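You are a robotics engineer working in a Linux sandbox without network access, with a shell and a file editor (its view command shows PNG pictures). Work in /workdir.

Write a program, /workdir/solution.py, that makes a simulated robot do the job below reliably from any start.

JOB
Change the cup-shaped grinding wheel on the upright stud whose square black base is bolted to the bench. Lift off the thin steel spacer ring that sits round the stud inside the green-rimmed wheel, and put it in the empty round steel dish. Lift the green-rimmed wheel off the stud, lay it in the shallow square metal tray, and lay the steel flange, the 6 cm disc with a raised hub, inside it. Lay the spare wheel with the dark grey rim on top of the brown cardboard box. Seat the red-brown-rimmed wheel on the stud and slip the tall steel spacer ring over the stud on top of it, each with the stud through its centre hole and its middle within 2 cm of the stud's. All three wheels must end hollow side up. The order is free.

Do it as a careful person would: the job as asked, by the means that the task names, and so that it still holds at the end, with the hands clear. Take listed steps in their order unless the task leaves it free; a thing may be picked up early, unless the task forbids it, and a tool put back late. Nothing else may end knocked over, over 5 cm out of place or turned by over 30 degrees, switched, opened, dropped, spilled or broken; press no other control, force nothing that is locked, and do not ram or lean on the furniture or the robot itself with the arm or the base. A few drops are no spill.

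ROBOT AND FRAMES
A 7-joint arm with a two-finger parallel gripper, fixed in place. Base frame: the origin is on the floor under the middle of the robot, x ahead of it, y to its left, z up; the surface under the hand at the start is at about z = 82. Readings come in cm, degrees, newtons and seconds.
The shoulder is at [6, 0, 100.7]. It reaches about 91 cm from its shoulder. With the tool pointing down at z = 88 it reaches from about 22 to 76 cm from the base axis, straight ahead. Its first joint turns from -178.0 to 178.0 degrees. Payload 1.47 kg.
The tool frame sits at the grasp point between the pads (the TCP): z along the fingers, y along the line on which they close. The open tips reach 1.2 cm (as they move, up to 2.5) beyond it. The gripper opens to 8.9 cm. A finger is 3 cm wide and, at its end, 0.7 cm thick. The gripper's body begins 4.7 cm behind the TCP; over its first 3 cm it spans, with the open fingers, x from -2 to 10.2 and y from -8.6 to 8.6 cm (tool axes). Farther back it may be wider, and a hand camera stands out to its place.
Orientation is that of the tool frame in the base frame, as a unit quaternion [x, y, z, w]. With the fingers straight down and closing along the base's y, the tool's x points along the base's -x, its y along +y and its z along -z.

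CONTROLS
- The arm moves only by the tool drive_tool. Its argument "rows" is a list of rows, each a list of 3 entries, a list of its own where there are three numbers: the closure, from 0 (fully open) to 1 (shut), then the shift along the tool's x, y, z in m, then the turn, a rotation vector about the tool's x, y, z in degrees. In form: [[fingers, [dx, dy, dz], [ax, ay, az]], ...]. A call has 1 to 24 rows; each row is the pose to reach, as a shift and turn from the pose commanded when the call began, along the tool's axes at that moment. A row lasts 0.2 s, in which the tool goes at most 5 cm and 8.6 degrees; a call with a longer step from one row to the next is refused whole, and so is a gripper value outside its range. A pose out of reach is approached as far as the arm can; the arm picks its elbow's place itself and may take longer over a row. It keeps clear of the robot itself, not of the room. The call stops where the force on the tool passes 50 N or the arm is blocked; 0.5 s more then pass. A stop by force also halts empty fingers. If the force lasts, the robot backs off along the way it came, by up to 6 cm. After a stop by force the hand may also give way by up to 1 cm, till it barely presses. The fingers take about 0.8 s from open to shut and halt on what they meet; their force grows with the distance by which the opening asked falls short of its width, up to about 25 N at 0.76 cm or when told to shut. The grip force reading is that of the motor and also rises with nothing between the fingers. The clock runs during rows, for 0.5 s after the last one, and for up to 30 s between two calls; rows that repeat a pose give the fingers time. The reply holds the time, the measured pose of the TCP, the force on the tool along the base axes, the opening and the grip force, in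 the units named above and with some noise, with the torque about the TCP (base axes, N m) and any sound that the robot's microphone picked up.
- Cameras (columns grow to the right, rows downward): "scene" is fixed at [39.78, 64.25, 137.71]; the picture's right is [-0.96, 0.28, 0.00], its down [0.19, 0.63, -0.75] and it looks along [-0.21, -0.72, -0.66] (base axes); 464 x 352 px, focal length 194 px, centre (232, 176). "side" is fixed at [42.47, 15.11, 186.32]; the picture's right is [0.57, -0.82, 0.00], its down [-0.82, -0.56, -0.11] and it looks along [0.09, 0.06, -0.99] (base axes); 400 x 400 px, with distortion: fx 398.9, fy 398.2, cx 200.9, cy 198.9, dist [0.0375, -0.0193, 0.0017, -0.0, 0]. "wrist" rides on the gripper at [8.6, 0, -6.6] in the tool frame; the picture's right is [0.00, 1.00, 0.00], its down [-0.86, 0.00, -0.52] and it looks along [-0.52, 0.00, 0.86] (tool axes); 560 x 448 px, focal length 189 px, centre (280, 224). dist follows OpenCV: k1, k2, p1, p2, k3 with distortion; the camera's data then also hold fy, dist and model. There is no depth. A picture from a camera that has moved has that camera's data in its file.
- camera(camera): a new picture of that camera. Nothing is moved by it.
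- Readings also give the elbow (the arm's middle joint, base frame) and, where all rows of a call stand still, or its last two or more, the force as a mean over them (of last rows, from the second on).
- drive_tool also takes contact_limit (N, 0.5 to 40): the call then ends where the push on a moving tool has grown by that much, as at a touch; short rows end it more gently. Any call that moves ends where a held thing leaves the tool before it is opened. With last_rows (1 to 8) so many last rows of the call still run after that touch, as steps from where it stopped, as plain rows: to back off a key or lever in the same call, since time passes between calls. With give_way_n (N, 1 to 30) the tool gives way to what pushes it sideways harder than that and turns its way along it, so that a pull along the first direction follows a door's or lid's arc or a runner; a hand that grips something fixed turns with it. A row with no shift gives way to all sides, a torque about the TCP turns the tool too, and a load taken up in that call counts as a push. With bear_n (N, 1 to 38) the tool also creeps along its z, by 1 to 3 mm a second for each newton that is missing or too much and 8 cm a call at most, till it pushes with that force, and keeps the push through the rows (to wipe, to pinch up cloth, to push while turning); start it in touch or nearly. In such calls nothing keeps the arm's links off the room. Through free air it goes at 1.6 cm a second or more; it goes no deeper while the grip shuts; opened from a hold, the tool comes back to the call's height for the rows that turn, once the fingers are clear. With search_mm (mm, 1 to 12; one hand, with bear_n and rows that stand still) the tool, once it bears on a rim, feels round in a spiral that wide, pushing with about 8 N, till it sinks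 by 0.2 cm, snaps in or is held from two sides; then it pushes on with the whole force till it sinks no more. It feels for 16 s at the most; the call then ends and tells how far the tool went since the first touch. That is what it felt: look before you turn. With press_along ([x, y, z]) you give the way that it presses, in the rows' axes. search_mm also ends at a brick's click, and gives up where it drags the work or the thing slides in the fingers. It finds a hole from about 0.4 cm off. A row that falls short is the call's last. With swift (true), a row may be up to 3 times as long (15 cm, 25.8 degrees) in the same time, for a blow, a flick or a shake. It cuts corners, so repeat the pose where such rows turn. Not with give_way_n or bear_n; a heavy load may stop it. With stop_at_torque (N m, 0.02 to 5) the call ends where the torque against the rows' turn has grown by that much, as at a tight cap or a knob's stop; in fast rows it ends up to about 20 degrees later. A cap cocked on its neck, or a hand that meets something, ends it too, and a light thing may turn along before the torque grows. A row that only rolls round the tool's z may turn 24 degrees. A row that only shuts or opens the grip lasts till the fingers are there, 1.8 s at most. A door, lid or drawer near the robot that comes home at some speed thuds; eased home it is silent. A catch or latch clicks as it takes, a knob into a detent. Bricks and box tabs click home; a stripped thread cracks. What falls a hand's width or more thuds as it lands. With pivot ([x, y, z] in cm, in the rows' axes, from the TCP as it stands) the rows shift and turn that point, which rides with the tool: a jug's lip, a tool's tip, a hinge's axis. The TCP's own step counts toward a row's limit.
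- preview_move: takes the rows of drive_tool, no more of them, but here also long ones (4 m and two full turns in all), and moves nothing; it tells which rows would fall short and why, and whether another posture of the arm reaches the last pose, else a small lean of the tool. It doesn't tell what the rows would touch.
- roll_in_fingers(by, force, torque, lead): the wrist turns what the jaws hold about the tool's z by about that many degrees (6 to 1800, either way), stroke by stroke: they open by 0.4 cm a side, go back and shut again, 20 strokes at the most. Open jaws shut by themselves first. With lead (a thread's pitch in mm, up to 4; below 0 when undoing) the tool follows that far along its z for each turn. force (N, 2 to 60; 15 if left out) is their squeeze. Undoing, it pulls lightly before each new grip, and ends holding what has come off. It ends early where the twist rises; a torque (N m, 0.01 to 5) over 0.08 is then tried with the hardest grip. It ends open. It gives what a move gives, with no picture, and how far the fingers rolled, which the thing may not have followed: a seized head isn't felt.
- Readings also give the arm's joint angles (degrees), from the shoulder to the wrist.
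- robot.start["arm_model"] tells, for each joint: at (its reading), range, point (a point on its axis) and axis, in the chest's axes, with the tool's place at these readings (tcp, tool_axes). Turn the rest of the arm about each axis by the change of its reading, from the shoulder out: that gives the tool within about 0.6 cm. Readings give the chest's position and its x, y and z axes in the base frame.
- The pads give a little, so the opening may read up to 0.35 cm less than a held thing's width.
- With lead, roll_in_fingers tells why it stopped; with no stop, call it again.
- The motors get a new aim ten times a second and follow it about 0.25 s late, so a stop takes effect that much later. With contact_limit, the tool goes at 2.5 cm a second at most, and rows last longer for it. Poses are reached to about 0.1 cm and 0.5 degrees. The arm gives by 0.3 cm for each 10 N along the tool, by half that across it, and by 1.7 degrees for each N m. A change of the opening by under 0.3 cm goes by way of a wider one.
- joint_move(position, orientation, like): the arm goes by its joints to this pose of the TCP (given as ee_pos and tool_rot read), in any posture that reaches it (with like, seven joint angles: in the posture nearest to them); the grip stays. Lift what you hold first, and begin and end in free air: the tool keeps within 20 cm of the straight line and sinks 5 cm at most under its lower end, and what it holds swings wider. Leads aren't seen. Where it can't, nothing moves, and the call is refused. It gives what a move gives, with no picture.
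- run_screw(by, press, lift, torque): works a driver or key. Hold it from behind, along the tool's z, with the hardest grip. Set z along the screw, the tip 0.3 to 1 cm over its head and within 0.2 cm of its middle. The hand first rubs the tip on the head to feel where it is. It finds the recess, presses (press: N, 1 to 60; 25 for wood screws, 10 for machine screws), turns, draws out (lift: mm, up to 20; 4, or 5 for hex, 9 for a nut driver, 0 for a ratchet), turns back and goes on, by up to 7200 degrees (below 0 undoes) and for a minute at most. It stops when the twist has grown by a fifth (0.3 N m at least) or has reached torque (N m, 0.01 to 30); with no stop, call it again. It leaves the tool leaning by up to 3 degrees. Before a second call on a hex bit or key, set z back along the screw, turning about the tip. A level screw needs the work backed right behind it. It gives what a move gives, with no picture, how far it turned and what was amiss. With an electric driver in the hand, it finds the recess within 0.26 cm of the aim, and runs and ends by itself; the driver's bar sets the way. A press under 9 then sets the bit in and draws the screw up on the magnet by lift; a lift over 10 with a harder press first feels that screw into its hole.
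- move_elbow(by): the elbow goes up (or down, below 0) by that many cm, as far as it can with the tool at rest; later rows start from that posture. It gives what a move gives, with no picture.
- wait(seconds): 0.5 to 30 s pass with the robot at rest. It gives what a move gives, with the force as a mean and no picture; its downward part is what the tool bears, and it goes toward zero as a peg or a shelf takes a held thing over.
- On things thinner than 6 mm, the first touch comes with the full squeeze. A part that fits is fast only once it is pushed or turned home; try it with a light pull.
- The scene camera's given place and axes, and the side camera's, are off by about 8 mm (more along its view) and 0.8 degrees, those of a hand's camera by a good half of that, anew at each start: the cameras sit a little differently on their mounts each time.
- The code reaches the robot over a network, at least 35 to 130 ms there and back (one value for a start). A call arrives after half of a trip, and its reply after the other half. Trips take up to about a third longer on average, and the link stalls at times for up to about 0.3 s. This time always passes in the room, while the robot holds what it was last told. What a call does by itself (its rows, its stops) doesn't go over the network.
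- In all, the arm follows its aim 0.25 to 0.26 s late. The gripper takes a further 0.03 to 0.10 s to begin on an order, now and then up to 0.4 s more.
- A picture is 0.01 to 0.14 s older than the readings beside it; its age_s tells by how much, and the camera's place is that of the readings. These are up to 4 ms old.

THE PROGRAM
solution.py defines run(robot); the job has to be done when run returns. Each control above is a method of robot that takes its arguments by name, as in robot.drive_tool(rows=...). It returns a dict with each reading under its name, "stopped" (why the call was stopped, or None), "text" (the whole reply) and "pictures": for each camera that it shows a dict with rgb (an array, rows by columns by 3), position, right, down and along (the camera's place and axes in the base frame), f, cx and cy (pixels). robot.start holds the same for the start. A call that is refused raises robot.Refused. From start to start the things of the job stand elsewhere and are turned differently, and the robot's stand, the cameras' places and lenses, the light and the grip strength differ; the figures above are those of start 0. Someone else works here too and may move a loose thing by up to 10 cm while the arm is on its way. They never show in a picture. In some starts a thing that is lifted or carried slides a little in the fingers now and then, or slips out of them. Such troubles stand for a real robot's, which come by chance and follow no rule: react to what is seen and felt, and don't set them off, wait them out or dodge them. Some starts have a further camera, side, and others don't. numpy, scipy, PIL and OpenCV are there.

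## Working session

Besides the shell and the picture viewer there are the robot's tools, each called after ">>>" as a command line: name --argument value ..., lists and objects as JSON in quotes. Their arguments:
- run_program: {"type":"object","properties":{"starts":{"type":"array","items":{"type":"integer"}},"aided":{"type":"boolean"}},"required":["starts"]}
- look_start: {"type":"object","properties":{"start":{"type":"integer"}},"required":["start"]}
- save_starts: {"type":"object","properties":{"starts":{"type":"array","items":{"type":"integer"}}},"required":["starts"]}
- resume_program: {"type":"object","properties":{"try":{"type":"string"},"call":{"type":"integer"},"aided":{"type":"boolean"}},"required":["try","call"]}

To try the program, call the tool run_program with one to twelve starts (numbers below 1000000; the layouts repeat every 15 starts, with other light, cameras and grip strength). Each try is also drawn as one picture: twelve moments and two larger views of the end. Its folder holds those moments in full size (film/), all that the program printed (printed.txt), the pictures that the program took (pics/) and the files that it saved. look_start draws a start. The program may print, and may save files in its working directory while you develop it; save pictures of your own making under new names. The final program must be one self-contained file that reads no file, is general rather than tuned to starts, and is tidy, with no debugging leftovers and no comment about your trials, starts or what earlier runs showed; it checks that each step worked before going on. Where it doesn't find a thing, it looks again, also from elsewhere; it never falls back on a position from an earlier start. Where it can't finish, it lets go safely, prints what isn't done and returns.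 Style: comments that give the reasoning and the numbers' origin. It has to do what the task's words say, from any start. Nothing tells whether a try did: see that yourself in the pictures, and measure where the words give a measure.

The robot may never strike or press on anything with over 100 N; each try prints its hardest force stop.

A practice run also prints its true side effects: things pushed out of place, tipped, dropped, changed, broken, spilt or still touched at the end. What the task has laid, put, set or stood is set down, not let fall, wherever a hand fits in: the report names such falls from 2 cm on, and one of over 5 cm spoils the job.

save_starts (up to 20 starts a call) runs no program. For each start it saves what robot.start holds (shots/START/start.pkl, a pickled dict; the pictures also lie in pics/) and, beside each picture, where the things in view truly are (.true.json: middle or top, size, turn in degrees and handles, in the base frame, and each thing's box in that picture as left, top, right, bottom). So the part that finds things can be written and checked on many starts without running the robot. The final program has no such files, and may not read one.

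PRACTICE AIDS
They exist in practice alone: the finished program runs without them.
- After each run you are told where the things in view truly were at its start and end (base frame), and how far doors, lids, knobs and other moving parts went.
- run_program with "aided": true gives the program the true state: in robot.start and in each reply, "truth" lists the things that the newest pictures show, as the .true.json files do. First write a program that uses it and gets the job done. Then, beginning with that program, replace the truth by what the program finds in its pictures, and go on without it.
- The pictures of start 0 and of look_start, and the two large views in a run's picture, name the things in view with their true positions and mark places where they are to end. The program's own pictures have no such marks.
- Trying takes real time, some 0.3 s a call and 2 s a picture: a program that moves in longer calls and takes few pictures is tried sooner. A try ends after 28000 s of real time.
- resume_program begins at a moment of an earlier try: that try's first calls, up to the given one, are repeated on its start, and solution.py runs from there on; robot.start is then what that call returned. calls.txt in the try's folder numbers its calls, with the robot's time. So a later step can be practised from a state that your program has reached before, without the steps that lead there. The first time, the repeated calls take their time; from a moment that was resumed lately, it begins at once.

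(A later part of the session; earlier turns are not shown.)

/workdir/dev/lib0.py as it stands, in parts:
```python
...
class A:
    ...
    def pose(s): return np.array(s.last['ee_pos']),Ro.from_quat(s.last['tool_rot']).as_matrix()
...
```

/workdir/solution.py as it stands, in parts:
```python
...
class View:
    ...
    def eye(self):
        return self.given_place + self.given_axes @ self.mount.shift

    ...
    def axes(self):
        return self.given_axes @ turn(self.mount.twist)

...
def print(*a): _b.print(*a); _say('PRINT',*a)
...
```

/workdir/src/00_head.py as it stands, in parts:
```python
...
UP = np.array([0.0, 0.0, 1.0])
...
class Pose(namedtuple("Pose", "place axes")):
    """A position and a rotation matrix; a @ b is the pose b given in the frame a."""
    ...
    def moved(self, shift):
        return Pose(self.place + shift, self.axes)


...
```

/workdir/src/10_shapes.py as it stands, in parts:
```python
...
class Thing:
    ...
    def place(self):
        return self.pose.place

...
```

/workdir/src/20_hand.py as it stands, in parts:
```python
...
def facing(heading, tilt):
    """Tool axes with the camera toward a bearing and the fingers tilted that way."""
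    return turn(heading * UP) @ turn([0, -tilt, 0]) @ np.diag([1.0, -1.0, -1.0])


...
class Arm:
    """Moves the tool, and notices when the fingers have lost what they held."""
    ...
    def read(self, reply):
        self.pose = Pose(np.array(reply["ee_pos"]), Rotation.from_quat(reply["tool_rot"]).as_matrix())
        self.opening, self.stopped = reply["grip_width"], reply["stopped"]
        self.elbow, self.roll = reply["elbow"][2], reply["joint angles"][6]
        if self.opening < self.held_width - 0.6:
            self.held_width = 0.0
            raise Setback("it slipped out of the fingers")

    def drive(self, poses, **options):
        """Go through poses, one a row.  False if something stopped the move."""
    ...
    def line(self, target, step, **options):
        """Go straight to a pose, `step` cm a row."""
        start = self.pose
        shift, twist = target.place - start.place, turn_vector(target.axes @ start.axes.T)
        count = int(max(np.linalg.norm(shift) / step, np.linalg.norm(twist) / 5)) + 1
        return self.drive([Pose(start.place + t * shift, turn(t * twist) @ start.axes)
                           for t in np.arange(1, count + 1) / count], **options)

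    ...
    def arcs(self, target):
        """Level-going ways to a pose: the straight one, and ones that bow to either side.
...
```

```bash
cd /workdir && cat src/50_bench.py
```

```text
# --------------------------------------------------- what is known of the bench

AREA = (0, -75), (100, 85)      # all that the arm can reach in front of it
CLUTTER = 5.5                   # the height assumed for things that aren't the job's
CARRY = 9.5                     # clears the tallest of the job's things, a wheel on the box, by 1.7
STILL = (0.3, 0.3, 0, 0, 0, 1)          # doubts for fit(): something that stands as before
FALLEN = (0.4, 0.4, 0.6, 7, 7, 3)       # something that may lean on another thing


def threaded(shape, base):
    """A part as it looks on the stud, `base` over the bench: the stud's top hides its hole."""
    radius, height, weight = STUD.edges[-1]
    return shape._replace(edges=shape.edges[:-1] + [(radius, height - base, weight)])


def spread_for(shape, doubts):
    """A round thing's turn about its own axis can't be seen and is left alone."""
    return np.array(doubts) * [1, 1, 1, 1, 1, shape.square]


class Bench:
    """The job's things, and where else the bench isn't bare."""

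    def __init__(self):
        self.mount = Mount()
        self.stud = Thing("stud", STUD)
        self.green = Thing("green-rimmed wheel", WHEEL, GREEN_RIM, BY_WALL)
        self.red = Thing("red-brown-rimmed wheel", WHEEL, RED_RIM, BY_WALL)
        self.grey = Thing("grey-rimmed wheel", WHEEL, GREY_RIM, BY_WALL)
        self.dish = Thing("dish", DISH)
        self.tray = Thing("tray", TRAY)
        self.box = Thing("box", BOX, CARDBOARD)
        self.flange = Thing("flange", FLANGE, grip=BY_HUB)
        self.tall = Thing("tall ring", TALL_RING, grip=ROUND_TALL)
        self.thin = Thing("thin ring", THIN_RING, grip=ROUND_THIN)
        # In this order each one is found before those it could be taken for.
        self.loose = [self.red, self.grey, self.dish, self.box, self.tray, self.flange, self.tall]
        self.things = [self.stud, self.green, self.thin] + self.loose
        self.held = None
        self.grid = Grid(*AREA, 0.25)
        self.room = np.full(self.grid.size[::-1], 99, np.float32)      # distance to the nearest clutter

    @property
    def level(self):
        return self.mount.bench

    def others(self, thing=None):
        return [other for other in self.things if other.pose and other not in (thing, self.held)]

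    def on_stud(self, place):
        return bool(self.stud.pose) and apart(place, self.stud.place) < 0.7 and place[2] < self.level + STUD.height - 0.5

    def tops(self, points, margin, but=None):
        """The z of the highest of the job's things within `margin` of each point."""
        top = np.full(points.shape[:-1], self.level)
        for thing in self.others(but):
            radial, bands = thing.radial(points), thing.shape.bands
            for (outer, height), (inner, _) in zip(bands, bands[1:] + [(0, 0)]):
                within = (inner - margin <= radial) & (radial < outer + margin)
                top = np.where(within, np.maximum(top, thing.place[2] + height), top)
        return top

    def obstacles(self, points, margin, but=None):
        """Like tops(), with the clutter."""
        cluttered = sample(self.room, self.grid.cell(points)[None])[0] < margin
        return np.maximum(self.tops(points, margin, but), self.level + CLUTTER * cluttered)

    def resting(self, thing, pose):
        """Where a thing would stand if it went straight down from a pose."""
        upright = turn(-lean(pose.axes)) @ pose.axes
        # What bears it is looked for just outside its hole, and must be lower than it is.
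        below = [other.place[2] + other.shape.floor for other in self.others(thing)
                 if other.radial(pose.place) < other.shape.radius - 2 and other.place[2] < pose.place[2] - 0.1
                 and (other is not self.stud or apart(pose.place, other.place) < 1)]
        return Pose(np.r_[pose.place[:2], max(below, default=self.level)], upright)

    # Seeing

    def map_clutter(self, views):
        """Bench is bare where two views, laid on its level, show the same faint mottling."""
        laid, likeness = [], 0
        for view in views:
            grey, usable = (self.grid.lay(a, view, self.level) for a in (view.tones[..., 0], view.downward()))
            detail = cv2.GaussianBlur(grey, (0, 0), 1) - cv2.GaussianBlur(grey, (0, 0), 2.5)
            typical = np.median(np.abs(detail[usable > 0.99]))
            # A thing's own edges, far stronger than the mottling, can agree by chance.
            usable = cv2.erode(np.uint8((usable > 0.99) & (np.abs(detail) < 6 * typical)), None)
            laid.append((np.tanh(detail / (1.5 * typical)), usable))
        for (a, a_usable), (b, b_usable) in itertools.combinations(laid, 2):
            shared, whole = (cv2.GaussianBlur(c, (0, 0), 2.6) for c in (2 * a * b, a * a + b * b + 1e-6))
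            likeness = np.maximum(likeness, shared / whole * a_usable * b_usable)
        # Gaps under 2 cm in a thing and specks under 1.5 cm on the bench are noise.
        gap, speck = (cv2.getStructuringElement(cv2.MORPH_ELLIPSE, (n, n)) for n in (9, 7))
        bare = cv2.morphologyEx(np.uint8(likeness > 0.7), cv2.MORPH_OPEN, gap)
        places = np.dstack([self.grid.places(), np.zeros(bare.shape)])
        for thing in self.others():
            bare[thing.radial(places) < thing.shape.radius + 1.5] = 1
        bare = cv2.morphologyEx(bare, cv2.MORPH_CLOSE, speck)
        self.room = cv2.distanceTransform(bare, cv2.DIST_L2, 5) * self.grid.step

    def appearance(self, thing, place):
        return threaded(thing.shape, place[2] - self.level) if thing.grip and self.on_stud(place) else thing.shape

    def unhidden(self, thing, views):
        """The views without the parts that lie in or on a thing."""
        hulls = [other.pose.carry(other.hull()) for other in self.others(thing) if thing.pose
                 and other.place[2] > thing.place[2] + 0.2 and apart(other.place, thing.place) < 3]
        return [view.without(hulls) for view in views]

    def taken(self, thing, place):
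        """Whether what shows at a place is already accounted for by another thing."""
        fits_stud = thing in (self.green, self.red, self.thin, self.tall)
        return any(apart(place, other.place) < 1.8 for other in self.others(thing)
                   if other.shape.kind == thing.shape.kind or other is self.stud and not fits_stud)

    def choose(self, thing, views, fits):
        """Take the best of some (pose, match) that passes for the thing; False if none does."""
        for pose, score in sorted(fits, key=lambda found: -found[1]):
            if score > thing.shape.least and not self.taken(thing, pose.place) and shows_colour(thing, pose, views):
                thing.pose, thing.sure = pose, True
                return True
        return False

    def find_stud(self, views, scan):
        """Find the stud by the green-rimmed wheel on it, with the thin ring inside that."""
        shape = threaded(WHEEL, STUD.floor)
        peaks = scan.peaks(shape, self.level + STUD.floor, 3)
        if self.choose(self.green, views, [fit(shape, peak, views, spread_for(shape, STILL)) for peak in peaks]):
            self.stud.pose, self.stud.sure = self.green.pose.moved(-STUD.floor * UP), True
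            self.thin.pose, self.thin.sure = self.green.pose.moved(WHEEL.floor * UP), True

    def find_loose(self, views, scan):
        """Find those of the things that stand on the bench that aren't known yet."""
        for thing in self.loose:
            if not thing.pose:
                peaks = [peak for peak in scan.peaks(thing.shape, self.level, 5) if not self.taken(thing, peak.place)]
                spread = spread_for(thing.shape, STILL)
                self.choose(thing, views, [fit(thing.shape, peak, views, spread) for peak in peaks[:3]])

    def check(self, thing, views):
        """Whether a thing is still where it was; if so its place is refined."""
        pose, score = fit(self.appearance(thing, thing.place), thing.pose, self.unhidden(thing, views),
                          spread_for(thing.shape, STILL))
        thing.sure = score > thing.shape.least and apart(pose.place, thing.place) < 0.8
        if thing.sure:
            thing.pose = pose
        return thing.sure

    def still_there(self, thing, view):
        """A coarser check, for when the load hides most of a thing: does the rest show?"""
        shape, views = self.appearance(thing, thing.place), self.unhidden(thing, [view])
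        points, _, weights = outline(shape)
        seen = sample(views[0].clear(), view.project(thing.pose.carry(points))[None])[0] @ weights
        _, score = fit(shape, thing.pose, views, spread_for(shape, STILL) / 3, pull=0.02)
        return seen < 0.12 or score * max(ENOUGH_SEEN / seen, 1) > 0.7 * shape.least

    def search(self, thing, views, low, high):
        """Look all over a rectangle for a thing that was moved or fell, wherever it lies."""
        views = self.unhidden(thing, views)
        scan = Scan(views, low, high)
        # It may lie on anything; a peak shows if the height is right within 0.7 cm.
        peaks = [peak for base in (0, 1.3, 2.6, 4.0, 5.3) for peak in scan.peaks(thing.shape, self.level + base, 4)
                 if not self.taken(thing, peak.place)]
        peaks.sort(key=lambda peak: -match(thing.shape, peak.place[None], peak.axes[None], views, 0.7)[0])
        fits = [fit(thing.shape, peak, views, spread_for(thing.shape, FALLEN)) for peak in peaks[:4]]
        fits = [(pose, score - 0.04) for pose, score in fits]       # more freedom always matches a little better
        for pose in [pose for pose, _ in fits] + ([thing.pose] if thing.pose else []):
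            pose = self.resting(thing, pose.moved(0.3 * UP))
            fits.append(fit(self.appearance(thing, pose.place), pose, views, spread_for(thing.shape, STILL)))
        return self.choose(thing, views, fits)

    def lies_right(self, part, holder):
        """Whether a part, as last seen, lies level in or on its holder and well within it."""
        leeway = 0.5 if self.on_stud(holder.place) else 2.0 if holder is self.box else 1.2 + 1.8 * (holder is self.dish)
        return (holder.radial(part.place) < leeway and np.linalg.norm(lean(part.pose.axes)) < 8
                and abs(part.place[2] - holder.place[2] - holder.shape.floor) < 0.6)

    # Planning

    def best_heading(self, part, pose, hold, opening, stand_off=0.0):
        """The cost and the pose of the best way to have the hand on a part at a pose.

        The parts are round, so the hand may come from any side.  Being out of
        reach costs most, then touching things, then coming near them.
        """
        points, options = hand_points(opening), []
        for offset in range(-90, 91, 15):
            turned = Pose(pose.place, turn(lean(pose.axes)) @ turn((azimuth(pose.place) + offset) * UP))
            tool = turned @ hold
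            above = tool.moved((self.level + CARRY - pose.place[2]) * UP)
            cost = 20 * sum(map(overreach, (tool, above, above.moved(-stand_off * turned.axes[:, 0]))))
            hand = tool.carry(points)
            for margin, weight in ((0.2, 1.0), (1.2, 0.1)):
                cost += weight * np.clip(self.obstacles(hand, margin, part) - hand[:, 2] - 0.05, 0, 1).sum()
            cost += 0.5 * (offset / 60) ** 2 + np.degrees(np.arccos(min(-tool.axes[2, 2], 1))) / 20
            if not stand_off:
                cost += sum(5 * max(tool.axes[:, 1] @ tried, 0) ** 8 for tried in part.blocked)
            options.append((cost, turned))
        return min(options, key=lambda option: option[0])

    def goal(self, part, holder, hold):
        """The cost and the pose of the best way to set a held part in or on its holder."""
        place = np.r_[holder.place[:2], holder.place[2] + holder.shape.floor]
        if self.on_stud(holder.place):
            place[:2] = self.stud.place[:2]
        cost, pose = self.best_heading(part, Pose(place, np.eye(3)), hold, part.grip.width + LET_GO, stand_off(part))
        if holder is self.tray:
            # The tray leaves 0.9 cm round the wheel; the outer finger gets more of that.
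            pose = pose.moved(-0.3 * np.sign(hold.place[1]) * pose.axes[:, 1])
        return cost, pose

    def plan_hold(self, part, holder):
        """The tool's pose in the part's frame that suits both ends; turns the part's frame to it."""
        grip, options = part.grip, []
        for tilt, side in itertools.product(range(0, 33, 4), (1, -1) if grip.aside else (0,)):
            axes, slope = facing(0, tilt), np.radians(tilt)
            # The fingers are 3 cm wide; their middle crosses the part's wall halfway up the grip.
            tips = np.array([grip.ahead + (part.shape.height - grip.low) / 2 * np.tan(slope), side * grip.aside,
                             grip.low + 1.5 * np.sin(slope)])
            hold = Pose(tips - tip_reach(grip.width) * axes[:, 2], axes)
            cost, pose = self.best_heading(part, part.pose, hold, grip.opening)
            options.append((cost + self.goal(part, holder, hold)[0], hold, pose))
        _, hold, part.pose = min(options, key=lambda option: option[0])
        return hold

    def free_spot(self, part, near):
        """The nearest place in easy reach with 5 cm of bare bench all round a part, or None."""
        places = self.grid.places()[::6, ::6].reshape(-1, 2)
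        places = np.c_[places, np.full(len(places), self.level)]
        free = (self.obstacles(places, part.shape.radius + 5) <= self.level) & (abs(apart(places, SHOULDER) - 48) < 20)
        return min(places[free], key=lambda place: apart(place, near), default=None)
```

```bash
cd /workdir && cat src/60_job.py dev/wrap.py dev/build.sh
```

```text
# ------------------------------------------------------------------ the job

# Camera places for the survey: bearing and distance from the shoulder, height
# over the bench, turn and tilt of the hand.  Each place on the bench is in
# two to four pictures; the calibration needs the turns, tilts and heights to differ.
SURVEY = [(60, 38, 42, 0, 25), (45, 60, 38, -20, 31), (25, 35, 42, 20, 10),
          (15, 62, 38, 15, 40), (-10, 36, 42, 0, 25), (-22, 58, 38, 25, 15)]
SECOND_SURVEY = [(-50, 45, 44, 0, 31), (-28, 30, 44, -20, 10), (-5, 62, 42, -15, 31),
                 (30, 50, 44, 0, 31), (55, 28, 44, 20, 10), (78, 48, 44, 0, 31)]
ATTEMPTS = 9            # for each part; a slip uses up one


class Job:
    """Looks, picks and puts."""

    def __init__(self, robot):
        self.robot, self.arm, self.bench = robot, Arm(robot), Bench()
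        self.hold = self.first_hold = None      # the tool's pose in the held part's frame: now, and when gripped

    # Moving

    def load_pose(self):
        return self.arm.pose @ self.hold.inverse()

    def aloft(self, tool):
        """A tool pose, raised as far as it takes for hand and load to be at carrying height."""
        points = hand_points(self.arm.opening)
        if self.bench.held:
            points = np.vstack([points, self.hold.inverse().carry(self.bench.held.hull())])
        return tool.moved(max(self.bench.level + CARRY - tool.carry(points)[:, 2].min(), 0) * UP)

    def travel(self, target):
        """Go up, and across to above a pose, over bare bench where that is not much farther.

        What slips out over bare bench lands flat and harms nothing.
        """
        def cost(way):
            load = self.bench.held
            places = np.array([(tool @ self.hold.inverse() if load else tool).place for tool in way])
            crowded = self.bench.obstacles(places, load.shape.radius + 2 if load else 3) > self.bench.level
            steps = np.linalg.norm(np.diff(np.vstack([places[:1], places]), axis=0), axis=1)
            return 30 * sum(map(overreach, way)) + steps @ (1 + (4 if load else 1) * crowded)

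        lifted = self.aloft(self.arm.pose)
        if lifted.place[2] > self.arm.pose.place[2] + 0.5:
            self.arm.line(lifted, 2.0)
        if not self.arm.drive(min(self.arm.arcs(self.aloft(target)), key=cost)):
            raise Setback("the arm was stopped on its way")
        self.arm.raise_elbow()

    def descend(self, target):
        """Go to a pose from above it, watching the force; False if something is in the way."""
        return self.arm.line(target, 0.5, contact_limit=5)

    def lift(self, axis=UP):
        """Draw hand and load out of whatever they are in: the stud stands 2.8 cm over its collar."""
        return self.arm.line(self.arm.pose.moved(3.3 * axis), 0.5, contact_limit=20)

    # Looking

    def look(self):
        """Take a picture.  A held part is measured in it, and then left out of it."""
        view = View(self.robot.camera(camera="wrist")["pictures"]["wrist"], self.bench.mount,
                    self.arm.pose, self.arm.opening)
        part = self.bench.held
        if not part:
            return view
        # The pads keep a ring centred and square to them; it can only sink and
        # tip forward.  A wheel hangs by one side and can tip any way.
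        doubts = np.array((0.15, 0.15, 0.3, 2, 2, 0) if part.grip.aside else (0.08, 0.04, 0.25, 0, 2, 0))
        (kept, kept_score), (slid, slid_score) = (
            fit(part.shape, self.arm.pose @ hold.inverse(), [view], scale * doubts, pull)
            for hold, scale, pull in ((self.first_hold, 1, 0.02), (self.hold, 3, 0.01)))
        if max(kept_score, slid_score) > 0.8 * part.shape.least:
            self.hold = (slid if slid_score > kept_score + 0.05 else kept).inverse() @ self.arm.pose
        return view.without([self.load_pose().carry(part.hull())])

    def look_at(self, place, offset=(0, 0)):
        """A picture of a place from 24 cm: from above, or from `offset` (outward, to the left)."""
        wanted, options = turn(azimuth(place) * UP) @ np.r_[offset, 22], []
        for heading, tilt in itertools.product(range(-75, 76, 15), range(0, 46, 5)):
            axes = facing(azimuth(place) + heading, tilt)
            # 10 degrees off the fingers' direction, the place shows well clear of them.
            eye = -24 * facing(azimuth(place) + heading, tilt - 10)[:, 2]
            tool = Pose(place + eye - axes @ CAMERA, axes)
            options.append((20 * overreach(tool) + np.linalg.norm(eye - wanted) + abs(heading) / 40, tool))
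        if not self.bench.held:
            self.arm.closure = 1.0      # shut fingers hide least
        self.travel(min(options, key=lambda option: option[0])[1])
        return self.look()

    def look_round(self, place):
        """Pictures from three sides: they fix heights, and glare spoils one at the most."""
        return [self.look_at(place, offset) for offset in ((-5, 11), (0, 0), (-5, -11))]

    def survey(self, stations):
        views = []
        self.arm.closure = 1.0
        for bearing, distance, height, heading, tilt in stations:
            eye = np.r_[SHOULDER[:2], self.bench.level + height] + distance * turn(bearing * UP)[:, 0]
            axes = facing(bearing + heading, tilt)
            tool = Pose(eye - axes @ CAMERA, axes)
            if self.arm.pose.place[2] < tool.place[2] - 8:      # go up before going across
                self.arm.line(self.arm.pose.moved(8 * UP), 3.0)
            self.travel(tool)
            views.append(self.look())
        return views

    def find_everything(self):
        """Calibrate the camera and find the job's things, with a second survey if one is missing."""
        bench, views = self.bench, []
        # The hand begins with its camera toward the robot, and swings it round well over the bench.
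        self.arm.line(self.arm.pose.moved(max(bench.level + 36 - self.arm.pose.place[2], 0) * UP), 3.0)
        for stations in (SURVEY, SECOND_SURVEY):
            new = self.survey(stations)
            bench.mount.calibrate(new)
            views += new
            if not bench.stud.pose:
                bench.find_stud(views, Scan(views, *AREA))
                if bench.stud.pose:
                    # Close pictures pin down the camera's place, and with it all heights.
                    close = self.look_round(bench.green.place)
                    bench.mount.calibrate(close)
                    views += close
                    bench.find_stud(close, Scan(close, bench.stud.place[:2] - 9, bench.stud.place[:2] + 9))
            bench.find_loose(views, Scan(views, *AREA))
            if all(thing.pose for thing in bench.things):
                break
        bench.map_clutter(views)

    def seek_nearby(self, thing):
        """Search as far as a thing may have been moved (10 cm) or have slid after a fall."""
        reach = 13 + thing.shape.radius
        return self.bench.search(thing, self.look_round(thing.place), thing.place[:2] - reach, thing.place[:2] + reach)

    def seek(self, thing):
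        """Find a thing that isn't where it was: nearby, or else anywhere."""
        if self.seek_nearby(thing):
            return
        for stations in (SURVEY, SECOND_SURVEY):
            if self.bench.search(thing, self.survey(stations), *AREA) and self.seek_nearby(thing):
                return
        thing.pose, thing.sure = None, False
        raise Setback(f"the {thing.name} is nowhere to be seen")

    # Handling

    def pick(self, part, holder):
        """Grip a part in a way that also suits its holder, and lift it free."""
        arm, grip = self.arm, part.grip
        hold = self.bench.plan_hold(part, holder)
        axis = part.pose.axes[:, 2]
        over = Pose(hold.place + (part.shape.height - grip.low + 0.8) * UP, hold.axes)

        def confirm():
            if not self.bench.check(part, [self.look()]):
                raise Setback("it isn't where it was")

        def give_up(reason):
            part.blocked.append(arm.pose.axes[:, 1])
            raise Setback(reason)

        arm.closure = 1 - grip.opening / FULL_OPENING
        self.travel(part.pose @ over)
        confirm()
        if not self.descend(part.pose @ over):
            give_up("something is in the hand's way")
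        confirm()
        arm.settle(part.pose @ over)
        target = part.pose @ hold
        touched = arm.feel(target.moved(-0.5 * grip.feel * axis))
        if touched and (arm.pose.place - target.place) @ axis > 0.45:
            give_up("the fingers can't get down beside it")
        arm.open_to(0)
        if abs(arm.opening - grip.width) > 0.4:
            give_up("the fingers didn't close on it")
        # Closing has centred the part between the pads; it still stands at its known height.
        part.pose = part.pose.moved(((arm.pose @ hold.inverse()).place - part.place)
                                    @ part.pose.axes[:, 1] * part.pose.axes[:, 1])
        self.hold = self.first_hold = part.pose.inverse() @ arm.pose
        self.bench.held, arm.held_width, part.sure = part, arm.opening, False
        if not self.lift(axis):
            raise Setback("it doesn't come free")

    def set_down(self, goal, holder=None):
        """Lower the held part to a pose; True if it then rests there and may be let go."""
        arm, bench, part = self.arm, self.bench, self.bench.held
        top = bench.tops(goal.place, part.shape.radius + 0.2)
        entry = goal.moved((max(top - goal.place[2], 0) + 0.6) * UP)
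        self.travel(entry @ self.hold)
        if not self.descend(entry @ self.hold):
            return False
        view = self.look()
        if holder and not bench.still_there(holder, view):
            return False
        arm.settle(entry @ self.hold)
        touched = arm.feel(goal.moved(-0.7 * UP) @ self.hold)
        if bench.on_stud(goal.place):
            # The hole is under 1 mm wider than the stud.  A part that rests on
            # the stud's top is felt onto it, and one that binds is pushed home.
            for _ in range(3):
                off = self.load_pose().place - goal.place
                if off[2] < 0.25 or np.hypot(*off[:2]) > 0.5:
                    break
                arm.drive([arm.pose] * 3, bear_n=8, search_mm=3, press_along=(-arm.pose.axes[2]).tolist())
        view = self.look()
        return (touched and self.load_pose().place[2] < goal.place[2] + 0.5
                and (not holder or bench.still_there(holder, view)))

    def let_go(self):
        part = self.bench.held
        part.pose, part.sure, part.blocked = self.bench.resting(part, self.load_pose().moved(0.5 * UP)), True, []
        self.bench.held, self.arm.held_width = None, 0.0
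        self.arm.open_to(self.arm.opening + LET_GO)
        self.lift()

    def put(self, part, holder):
        """Set the held part in or on its holder, which is looked at anew each time."""
        bench = self.bench
        for _ in range(5):
            _, goal = bench.goal(part, holder, self.hold)
            self.travel((goal @ self.hold).moved(-stand_off(part) * goal.axes[:, 0]))
            if not bench.check(holder, [self.look()]):
                if not self.seek_nearby(holder):
                    raise Setback(f"the {holder.name} isn't where it was")
            elif self.set_down(bench.goal(part, holder, self.hold)[1], holder):
                return self.let_go()
            else:
                self.lift()
        raise Setback("it doesn't go down to its place")

    def free_hand(self):
        """After a setback: put a part that is still held on bare bench, and get the hand clear."""
        arm, bench, part = self.arm, self.bench, self.bench.held
        if part and arm.held_width:
            try:
                spot = bench.free_spot(part, arm.pose.place)
                if spot is not None:
                    self.set_down(bench.best_heading(part, Pose(spot, np.eye(3)), self.hold, arm.opening + LET_GO)[1])
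                # Whatever is under it now, it is let go only once that bears it.
                arm.feel(arm.pose.moved((bench.level - 0.5 - self.load_pose().place[2]) * UP))
                self.let_go()
                part.sure = False
                return
            except Setback:
                pass
        if part:
            part.pose = bench.resting(part, self.load_pose())
            bench.held, arm.held_width = None, 0.0
        arm.open_to(arm.opening + LET_GO)
        self.lift()

    def verify(self, part, holder):
        """Look whether a part lies where it should."""
        views = [self.look_at(part.place)]
        for thing in (part, holder):
            if thing is not self.bench.stud and not self.bench.check(thing, views):
                self.seek(thing)
        return self.bench.lies_right(part, holder)

    def transfer(self, part, holder):
        """Bring a part to its holder, starting afresh after each setback; True once it is there."""
        for _ in range(ATTEMPTS):
            if not (part.pose and holder.pose):
                break
            try:
                for thing in (holder, part):
                    if not thing.sure:
                        self.seek(thing)
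                self.pick(part, holder)
                self.put(part, holder)
                if self.verify(part, holder):
                    return True
            except Setback as setback:
                print(f"{part.name}: {setback}")
                self.free_hand()
        return False

    def work(self, steps, done):
        """Do the steps; then look at all of them again, and redo any that no longer holds."""
        failed = set()
        for _ in range(4):
            busy = False
            for part, holder, ready in steps:
                try:
                    if part in failed or part in done and self.verify(part, holder):
                        continue
                except Setback as setback:
                    print(f"{part.name}: {setback}")
                done.discard(part)
                if ready():
                    busy = True
                    (done if self.transfer(part, holder) else failed).add(part)
            if not busy:
                break


def run(robot):
    job, done = Job(robot), set()
    bench = job.bench

    def off_stud(part):
        return not (part.pose and bench.on_stud(part.place))

    steps = [(bench.thin, bench.dish, lambda: True),
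             (bench.green, bench.tray, lambda: off_stud(bench.thin)),
             (bench.flange, bench.green, lambda: bench.green in done),
             (bench.red, bench.stud, lambda: off_stud(bench.green)),
             (bench.tall, bench.red, lambda: bench.red in done),
             (bench.grey, bench.box, lambda: True)]
    try:
        job.find_everything()
        job.work(steps, done)
    except (Setback, robot.Refused) as reason:
        print(f"Stopped: {reason}")
        job.free_hand()
    for part, holder, _ in steps:
        if part not in done:
            missing = [thing.name for thing in (part, holder) if not thing.pose]
            print(f"Not done: {part.name} to the {holder.name}" + (f" (not found: {', '.join(missing)})" if missing else ""))
    if len(done) == len(steps):
        print("All six parts were seen in their places.")


# ======================= development wrapper (not part of the solution)
import builtins as _b, pickle as _pk, time as _tm, traceback as _tb
_log=open('log.txt','w',buffering=1)
np.set_printoptions(precision=2,suppress=True,linewidth=200)
def _say(*a): _b.print(*a,file=_log)
def print(*a): _b.print(*a); _say('PRINT',*a)
_S=dict(clock=0,truth=[],pics=[],last=None)
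class _Proxy:
    def __init__(s,r): s.r=r; s.start=r.start; s.Refused=r.Refused; s.n=0
    def __getattr__(s,name):
        def call(**k):
            s.n+=1; o=getattr(s.r,name)(**k)
            if name=='camera':
                _S['truth']=o.get('truth') or []; l=_S['last']
                ok,j=cv2.imencode('.png',np.asarray(o['pictures']['wrist']['rgb'],np.uint8))
                _S['pics'].append(dict(n=s.n,pic={q:v for q,v in o['pictures']['wrist'].items() if q!='rgb'},png=j,ee=l['ee_pos'],q=l['tool_rot'],w=l['grip_width'],truth=_S['truth']))
                _say('  #%d pic %d'%(s.n,len(_S['pics'])-1))
            else:
                _S['last']=o; _S['clock']=o['clock']
                _say('  #%d %s'%(s.n,name[:5]),len(k.get('rows',[])),{q:v for q,v in k.items() if q not in('rows','press_along')} or '','t',o['clock'],o['ee_pos'],'F',o['ft_force'],'w',o['grip_width'],(o['stopped'] or '')[:70])
            return o
        return call
_TN={'wheel':'cup wheel','ring':'spacer ring','flange':'wheel flange','dish':'steel parts dish','tray':'weighing tray','box':'wheel box','stud':'?'}
def _err(th,pose=None):
    pose=pose or th.pose
    if not pose: return None
    c=pose.carry(np.array([0,0,th.shape.height/2])); T=[t for t in _S['truth'] if t['name']==_TN[th.name.split()[-1]]]
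    if not T: return ''
    t=min(T,key=lambda t:np.linalg.norm(c-t['centre'])); return 'err %s tilt %s'%(c-t['centre'],t.get('tilt'))
def _trace(cls,name,after=None):
    f=getattr(cls,name)
    def g(s,*a,**k):
        nm=[x.name for x in a if isinstance(x,Thing)]
        if after is None: _say('>',name,*nm)
        t=_tm.process_time(); o=f(s,*a,**k)
        if after: _say('<',name,*nm,after(s,a,o),'cpu %.1f'%(_tm.process_time()-t))
        return o
    setattr(cls,name,g)
_fit=fit
def fit(*a,**k):
    o=_fit(*a,**k); _S.setdefault('fits',[]).append(o); return o
def _sc(n): return ' '.join('%.2f'%f[1] for f in _S['fits'][-n:])
for n in('pick','put','seek','seek_nearby','free_hand','verify','let_go','survey'): _trace(Job,n)
_trace(Bench,'check',lambda s,a,o:'%s %s %s %s'%(o,_sc(1),_S['fits'][-1][0].place,_err(a[0],_S['fits'][-1][0])))
_trace(Bench,'still_there',lambda s,a,o:'%s %s'%(o,_sc(1)))
_trace(Bench,'choose',lambda s,a,o:'%s %s | %s'%(o,a[0].pose and (a[0].place,lean(a[0].pose.axes),_err(a[0])),[(round(float(sc),2),p.place.round(1).tolist()) for p,sc in sorted(a[2],key=lambda f:-f[1])[:5]]))
_trace(Bench,'plan_hold',lambda s,a,o:'tilt %.0f side %.0f turn %.0f'%(np.degrees(np.arccos(-o.axes[2,2])),o.place[1],wrap(np.degrees(np.arctan2(a[0].pose.axes[1,0],a[0].pose.axes[0,0]))-azimuth(a[0].place))))
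_trace(Bench,'lies_right',lambda s,a,o:o)
_trace(Mount,'calibrate',lambda s,a,o:(s.shift,s.twist,round(s.bench,2)))
_trace(Job,'set_down',lambda s,a,o:(o,s.load_pose().place-a[0].place))
_look=Job.look
def look(s):
    v=_look(s); _S['pics'][-1]['cal']=(s.bench.mount.shift,s.bench.mount.twist,s.bench.level); _S['job']=s
    if s.bench.held:
        d=s.first_hold@s.hold.inverse(); _say('   load',_sc(2),'slid',d.place,turn_vector(d.axes),_err(s.bench.held,s.load_pose()))
    return v
Job.look=look
_run=run
def run(robot):
    _S['last']=robot.start
    try: _run(_Proxy(robot))
    except Exception: _say(_tb.format_exc()); raise
    finally:
        _pk.dump(_S['pics'],open('pics.pkl','wb')); _say('END',_S['clock'],'cpu',_tm.process_time())
        if 'job' in _S: _pk.dump(_S['job'].bench.room.astype(np.float16),open('room.pkl','wb'))
cd /workdir; cat src/*.py > solution.py; [ "$1" = final ] || cat dev/wrap.py >> solution.py; python -c "import ast;ast.parse(open('solution.py').read())"; wc -l solution.py
```

```bash
cd /workdir && ls runs | tail -3 && ls runs/008_start2 && grep -n "pick red" runs/008_start2/log.txt && awk '/> pick red/,/> pick tall/' runs/008_start2/log.txt | cut -c1-200
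```

```text
007_start8
007_start9
008_start2
calls.txt
film
film.png
log.txt
pics
pics.pkl
printed.txt
room.pkl
solution.py
163:> pick red-brown-rimmed wheel stud
> pick red-brown-rimmed wheel stud
< plan_hold red-brown-rimmed wheel stud tilt 0 side 4 turn 0 cpu 0.7
  #100 drive 12  t 150.6 [63.63, 3.15, 93.61] F [-0.5, -0.4, 0.5] w 3.03 
  #101 pic 27
< check red-brown-rimmed wheel True 0.77 [63.84 -1.27 81.97] err [-0.06  0.03  0.02] tilt 0 cpu 0.1
  #102 drive 11 {'contact_limit': 5} t 153.5 [63.88, 3.52, 88.64] F [0.6, -0.1, -0.3] w 3.03 
  #103 pic 28
< check red-brown-rimmed wheel True 0.79 [63.84 -1.26 81.97] err [-0.06  0.04  0.02] tilt 0 cpu 0.1
  #104 drive 1  t 154.5 [64.02, 3.16, 88.56] F [-0.6, -0.6, -0.4] w 3.03 
  #105 drive 1  t 155.2 [63.97, 3.23, 88.59] F [0.6, 0.2, -0.6] w 3.03 
  #106 drive 1  t 156.0 [63.91, 3.18, 88.59] F [-0.1, -0.2, 0.4] w 3.03 
  #107 drive 15 {'contact_limit': 3} t 159.7 [64.02, 3.11, 85.63] F [-0.8, 0.2, 0.5] w 3.03 
  #108 drive 1  t 160.8 [64.01, 3.1, 85.67] F [0.6, -0.3, 0.8] w 1.2 
  #109 drive 7 {'contact_limit': 20} t 162.8 [63.88, 3.13, 88.94] F [0.0, 0.7, -2.4] w 1.2 
> put red-brown-rimmed wheel stud
  #110 drive 4  t 164.2 [63.98, 3.18, 95.14] F [0.4, 0.6, -2.4] w 1.2 
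  #111 drive 9  t 166.6 [63.06, 21.75, 95.14] F [1.1, 0.2, -2.7] w 1.2 
  #112 pic 29
   load 0.73 0.73 slid [ 0.04  0.13 -0.09] [ 0.14  0.03 -0.  ] err [-0.11 -0.   -0.1 ] tilt 1
< check stud True 0.82 [70.88 25.03 81.97]  cpu 0.1
  #113 drive 3  t 168.3 [67.4, 27.8, 95.29] F [0.1, -0.4, -3.1] w 1.2 
  #114 move_ 0 {'by': 30} t 169.5 [67.45, 27.78, 95.4] F [0.2, -0.9, -1.3] w 1.2 
  #115 drive 5 {'contact_limit': 5} t 171.0 [67.5, 27.94, 93.09] F [1.1, -0.7, -2.5] w 1.2 
  #116 pic 30
   load 0.78 0.78 slid [ 0.04  0.14 -0.08] [0.26 0.17 0.  ] err [-0.06  0.01 -0.13] tilt 1
< still_there stud True 0.00 cpu 0.1
  #117 drive 1  t 172.2 [67.56, 27.87, 93.19] F [0.7, 0.7, -2.7] w 1.2 
  #118 drive 1  t 172.9 [67.44, 27.66, 93.22] F [-0.2, 0.5, -2.7] w 1.2 
  #119 drive 1  t 173.7 [67.55, 27.82, 93.12] F [-0.7, -0.5, -2.2] w 1.2 
  #120 drive 1  t 174.5 [67.58, 27.66, 93.1] F [-0.7, 0.2, -3.0] w 1.2 
  #121 drive 21 {'contact_limit': 3} t 177.6 [67.52, 27.72, 90.93] F [1.0, 0.7, -2.3] w 1.2 stopped in row 13: the force on the tool changed by as much as was ask
  #122 drive 3 {'bear_n': 8, 'search_mm': 3} t 195.7 [67.58, 27.84, 89.63] F [8.8, 4.4, -3.2] w 1.2 
  #123 pic 31
   load 0.65 0.66 slid [ 0.03  0.13 -0.1 ] [0.35 0.64 0.  ] err [-0.12 -0.03 -0.11] tilt 1
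< still_there stud True 0.00 cpu 0.1
< set_down stud (np.True_, array([ 0.02, -0.09, -0.03])) cpu 0.7
> let_go
  #124 drive 1  t 197.9 [67.58, 27.84, 89.64] F [-0.3, 0.2, -0.2] w 2.09 
  #125 drive 7 {'contact_limit': 20} t 199.8 [67.38, 27.59, 93.06] F [-0.2, 0.0, -0.6] w 2.09 
> verify red-brown-rimmed wheel stud
  #126 drive 1  t 201.1 [67.45, 27.59, 93.95] F [0.0, 0.0, 0.2] w 0.0 
  #127 drive 5  t 202.9 [64.37, 22.39, 102.01] F [-0.5, 0.8, -0.1] w 0.0 
  #128 pic 32
< check red-brown-rimmed wheel True 0.68 [70.91 25.   85.97] err [-0.09 -0.    0.02] tilt 0 cpu 0.1
< lies_right red-brown-rimmed wheel stud True cpu 0.0
> pick tall ring red-brown-rimmed wheel
```

```bash
cd /workdir && cat src/00_head.py src/10_shapes.py src/20_hand.py > solution.py && cat >> solution.py <<'EOF'

def run(robot):
    np.set_printoptions(precision=2,suppress=True,linewidth=200)
    f=open('log.txt','w',buffering=1)
    a=Arm(robot)
    a.line(a.pose.moved(6*UP),3)
    T=Pose(np.array([64.,22,108]),facing(20,0))
    a.drive(next(a.arcs(T)))
    def rel(d,n=1,**k):
        p=a.pose.place.copy()
        s=a.pose.axes.T@np.array(d,float)/100
        a.read(robot.drive_tool(rows=[[0,(s*(i+1)/n).tolist(),[0,0,0]] for i in range(n)],**k))
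        return a.pose.place-p
    print('zero',[rel([0,0,0]) for _ in range(5)],file=f)
    print('wait',file=f)
    for _ in range(3):
        p=a.pose.place.copy(); a.read(robot.wait(seconds=0.5)); print(a.pose.place-p,file=f)
    for ax in range(3):
        for seq in ([.05]*4+[-.05]*4,[.15,-.15,.15,-.15,.15,.15,-.15,-.15]):
            r=np.array([rel(np.eye(3)[ax]*d) for d in seq])
            print('ax',ax,seq,'\n',r.T,file=f)
    for _ in range(2):
        print('down',[rel([0,0,-1],5,contact_limit=3) for _ in range(4)],file=f)
        print('up',rel([0,0,4],4),file=f)
    for _ in range(2):
        print('down free',[rel([0,0,-1],5) for _ in range(4)],file=f)
        print('up',rel([0,0,4],4),file=f)
EOF
```

```text
(no output)
```

>>> run_program --starts '[2]' --aided true

```text
start 2: the program ran to its end; ended at 83 s after 79 calls; force stops 0; side effects: none; picture: runs/009_start2/film.png
truly, at the start (base frame, cm): spacer ring middle [71.0, 25.0, 87.3], turned -90.0 degrees; steel parts dish middle [43.2, 14.6, 84.1], turned 93.0 degrees; cup wheel middle [71.0, 25.0, 87.6], turned -90.0 degrees; weighing tray middle [55.0, 41.6, 82.9], turned -90.0 degrees; wheel flange middle [53.3, 26.6, 82.8], turned 113.0 degrees; cup wheel middle [24.9, 21.0, 83.6], turned -19.0 degrees; wheel box middle [30.0, 50.5, 84.2], turned 36.0 degrees; cup wheel middle [63.9, -1.3, 83.6], turned -92.0 degrees; mounting stud seat top [71.0, 25.0, 86.0], turned -90.0 degrees; spacer ring middle [68.7, 36.8, 83.0], turned 98.0 degrees
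truly, at the end (base frame, cm): spacer ring middle [71.0, 25.0, 87.3], turned -90.0 degrees; steel parts dish middle [43.2, 14.6, 84.1], turned 93.0 degrees; cup wheel middle [71.0, 25.0, 87.6], turned -90.0 degrees; weighing tray middle [55.0, 41.6, 82.9], turned -90.0 degrees; wheel flange middle [53.3, 26.6, 82.8], turned 113.0 degrees; cup wheel middle [24.9, 21.0, 83.6], turned -19.0 degrees; wheel box middle [30.0, 50.5, 84.2], turned 36.0 degrees; cup wheel middle [63.9, -1.3, 83.6], turned -92.0 degrees; mounting stud seat top [71.0, 25.0, 86.0], turned -90.0 degrees; spacer ring middle [68.7, 36.8, 83.0], turned 98.0 degrees; knurled flange nut middle [73.0, 1.6, 84.4], turned -90.0 degrees; oil pad tin middle [68.0, 54.6, 83.5], turned -90.0 degrees; sponge middle [53.5, 54.6, 83.6]; mixing stick middle [82.5, 57.7, 93.4], turned -90.0 degrees
truly, parts that move: near grinder main switch turns from 0 (shut) to 90 (open) degrees: 0 at the start, 0 to 0 on the way, 0 at the end
```

```bash
cd /workdir && cat runs/009_start2/log.txt; sh dev/build.sh
```

```text
zero [array([ 0.  , -0.01,  0.  ]), array([-0.01,  0.01, -0.01]), array([0., 0., 0.]), array([0., 0., 0.]), array([0., 0., 0.])]
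wait
[0. 0. 0.]
[0. 0. 0.]
[0. 0. 0.]
ax 0 [0.05, 0.05, 0.05, 0.05, -0.05, -0.05, -0.05, -0.05] 
 [[ 0.1  -0.03  0.11  0.02 -0.05  0.01 -0.16  0.11]
 [-0.01  0.01 -0.05  0.1  -0.07  0.   -0.03 -0.07]
 [ 0.06  0.03 -0.01 -0.11  0.01 -0.01  0.14 -0.05]]
ax 0 [0.15, -0.15, 0.15, -0.15, 0.15, 0.15, -0.15, -0.15] 
 [[ 0.   -0.02  0.14 -0.09  0.08  0.16 -0.07 -0.18]
 [ 0.   -0.01 -0.05  0.03 -0.06  0.08  0.06 -0.02]
 [ 0.03 -0.11  0.05  0.01 -0.02  0.07 -0.09  0.02]]
ax 1 [0.05, 0.05, 0.05, 0.05, -0.05, -0.05, -0.05, -0.05] 
 [[-0.08  0.05 -0.01  0.01  0.06 -0.04 -0.02  0.  ]
 [ 0.06  0.08  0.16 -0.02 -0.07 -0.08  0.    0.  ]
 [-0.02 -0.04  0.06 -0.02  0.01 -0.13  0.13 -0.01]]
ax 1 [0.15, -0.15, 0.15, -0.15, 0.15, 0.15, -0.15, -0.15] 
 [[-0.01  0.    0.02 -0.13  0.04  0.06  0.02 -0.07]
 [ 0.   -0.23  0.21 -0.08  0.12  0.09 -0.16 -0.05]
 [ 0.01  0.01 -0.06  0.09 -0.05  0.03 -0.14  0.07]]
ax 2 [0.05, 0.05, 0.05, 0.05, -0.05, -0.05, -0.05, -0.05] 
 [[ 0.    0.    0.    0.01  0.    0.    0.07 -0.03]
 [ 0.   -0.01  0.01 -0.01  0.    0.    0.09 -0.08]
 [-0.05  0.1   0.    0.15 -0.01  0.   -0.15 -0.04]]
ax 2 [0.15, -0.15, 0.15, -0.15, 0.15, 0.15, -0.15, -0.15] 
 [[-0.02 -0.04  0.01 -0.02  0.06 -0.01  0.02  0.  ]
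 [ 0.01 -0.09  0.01  0.    0.08 -0.01  0.01 -0.04]
 [ 0.19 -0.19  0.17 -0.16  0.19  0.09 -0.13 -0.15]]
down [array([ 0.01,  0.03, -1.08]), array([-0.02,  0.06, -0.82]), array([ 0.11, -0.08, -1.06]), array([-0.05,  0.04, -0.96])]
up [-0.08 -0.07  3.98]
down [array([ 0.01, -0.02, -1.01]), array([-0.06,  0.03, -0.99]), array([ 0.12,  0.03, -1.06]), array([-0.03,  0.04, -1.  ])]
up [0.   0.02 3.96]
down free [array([-0.03, -0.14, -0.93]), array([ 0.03,  0.05, -0.94]), array([-0.06,  0.13, -1.13]), array([ 0.04, -0.04, -0.97])]
up [0.01 0.1  3.96]
down free [array([-0.03, -0.07, -0.84]), array([-0.01, -0.05, -1.07]), array([ 0.05,  0.1 , -0.96]), array([-0.11, -0.09, -1.03])]
up [-0.03 -0.01  3.98]
1216 solution.py
```

```bash
cd /workdir && sed -n '100,104p' runs/008_start2/calls.txt | cut -c1-600
```

```text
100 150.6 s drive_tool
101 150.7 s camera
102 153.5 s drive_tool
103 153.6 s camera
104 154.5 s drive_tool
```

```bash
cd /workdir && grep -A0 "load\|> p" runs/008_start2/log.txt | grep -v "^--" | cut -c1-150
```

```text
> pick thin ring dish
> put thin ring dish
   load 0.47 0.46 slid [-0.01  0.06 -0.03] [ 0.   -0.31  0.  ] err [-0.09 -0.01 -0.01] tilt 0
   load 0.66 0.66 slid [ 0.    0.07 -0.02] [-0.   -0.22 -0.  ] err [-0.06  0.06 -0.05] tilt 0
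   load 0.66 0.66 slid [-0.01  0.03 -0.01] [-0.   -0.63  0.  ] err [-0.    0.02 -0.01] tilt 0
> pick green-rimmed wheel tray
> put green-rimmed wheel tray
   load 0.74 0.75 slid [-0.01  0.07 -0.06] [-0.13  0.49 -0.  ] err [-0.09  0.   -0.07] tilt 0
   load 0.78 0.79 slid [-0.02  0.02 -0.08] [-0.1   0.56  0.  ] err [-0.14  0.05 -0.07] tilt 0
   load 0.77 0.77 slid [-0.02  0.02 -0.09] [-0.04  0.55  0.  ] err [-0.1  -0.04 -0.13] tilt 0
> pick flange green-rimmed wheel
> put flange green-rimmed wheel
   load 0.69 0.70 slid [ 0.03  0.11 -0.08] [ 0.    1.05 -0.  ] err [-0.12 -0.04 -0.06] tilt 0
   load 0.75 0.76 slid [ 0.02  0.07 -0.07] [-0.    1.32  0.  ] err [-0.17 -0.06 -0.03] tilt 1
   load 0.73 0.74 slid [ 0.06  0.05 -0.03] [ 0.   1.6 -0. ] err [-0.09 -0.02 -0.02] tilt 1
> pick red-brown-rimmed wheel stud
> put red-brown-rimmed wheel stud
   load 0.73 0.73 slid [ 0.04  0.13 -0.09] [ 0.14  0.03 -0.  ] err [-0.11 -0.   -0.1 ] tilt 1
   load 0.78 0.78 slid [ 0.04  0.14 -0.08] [0.26 0.17 0.  ] err [-0.06  0.01 -0.13] tilt 1
   load 0.65 0.66 slid [ 0.03  0.13 -0.1 ] [0.35 0.64 0.  ] err [-0.12 -0.03 -0.11] tilt 1
> pick tall ring red-brown-rimmed wheel
> put tall ring red-brown-rimmed wheel
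   load 0.47 0.47 slid [ 0.   -0.01  0.01] [0.   0.29 0.  ] err [-0.02  0.02  0.  ] tilt 0
   load 0.52 0.52 slid [0.02 0.05 0.17] [-0.    2.03 -0.  ] err [0.02 0.11 0.2 ] tilt 0
   load 0.57 0.61 slid [-0.    0.03 -0.11] [0.   2.58 0.  ] err [-0.12 -0.01 -0.19] tilt 0
> pick grey-rimmed wheel box
> put grey-rimmed wheel box
   load 0.79 0.79 slid [-0.08  0.08 -0.09] [0.17 0.21 0.  ] err [-0.1   0.03 -0.06] tilt 0
   load 0.79 0.79 slid [-0.07  0.05 -0.05] [ 0.07  0.32 -0.  ] err [-0.07  0.06 -0.02] tilt 0
   load 0.80 0.80 slid [-0.11  0.02 -0.04] [ 0.03  0.28 -0.  ] err [-0.07 -0.01 -0.1 ] tilt 0
```

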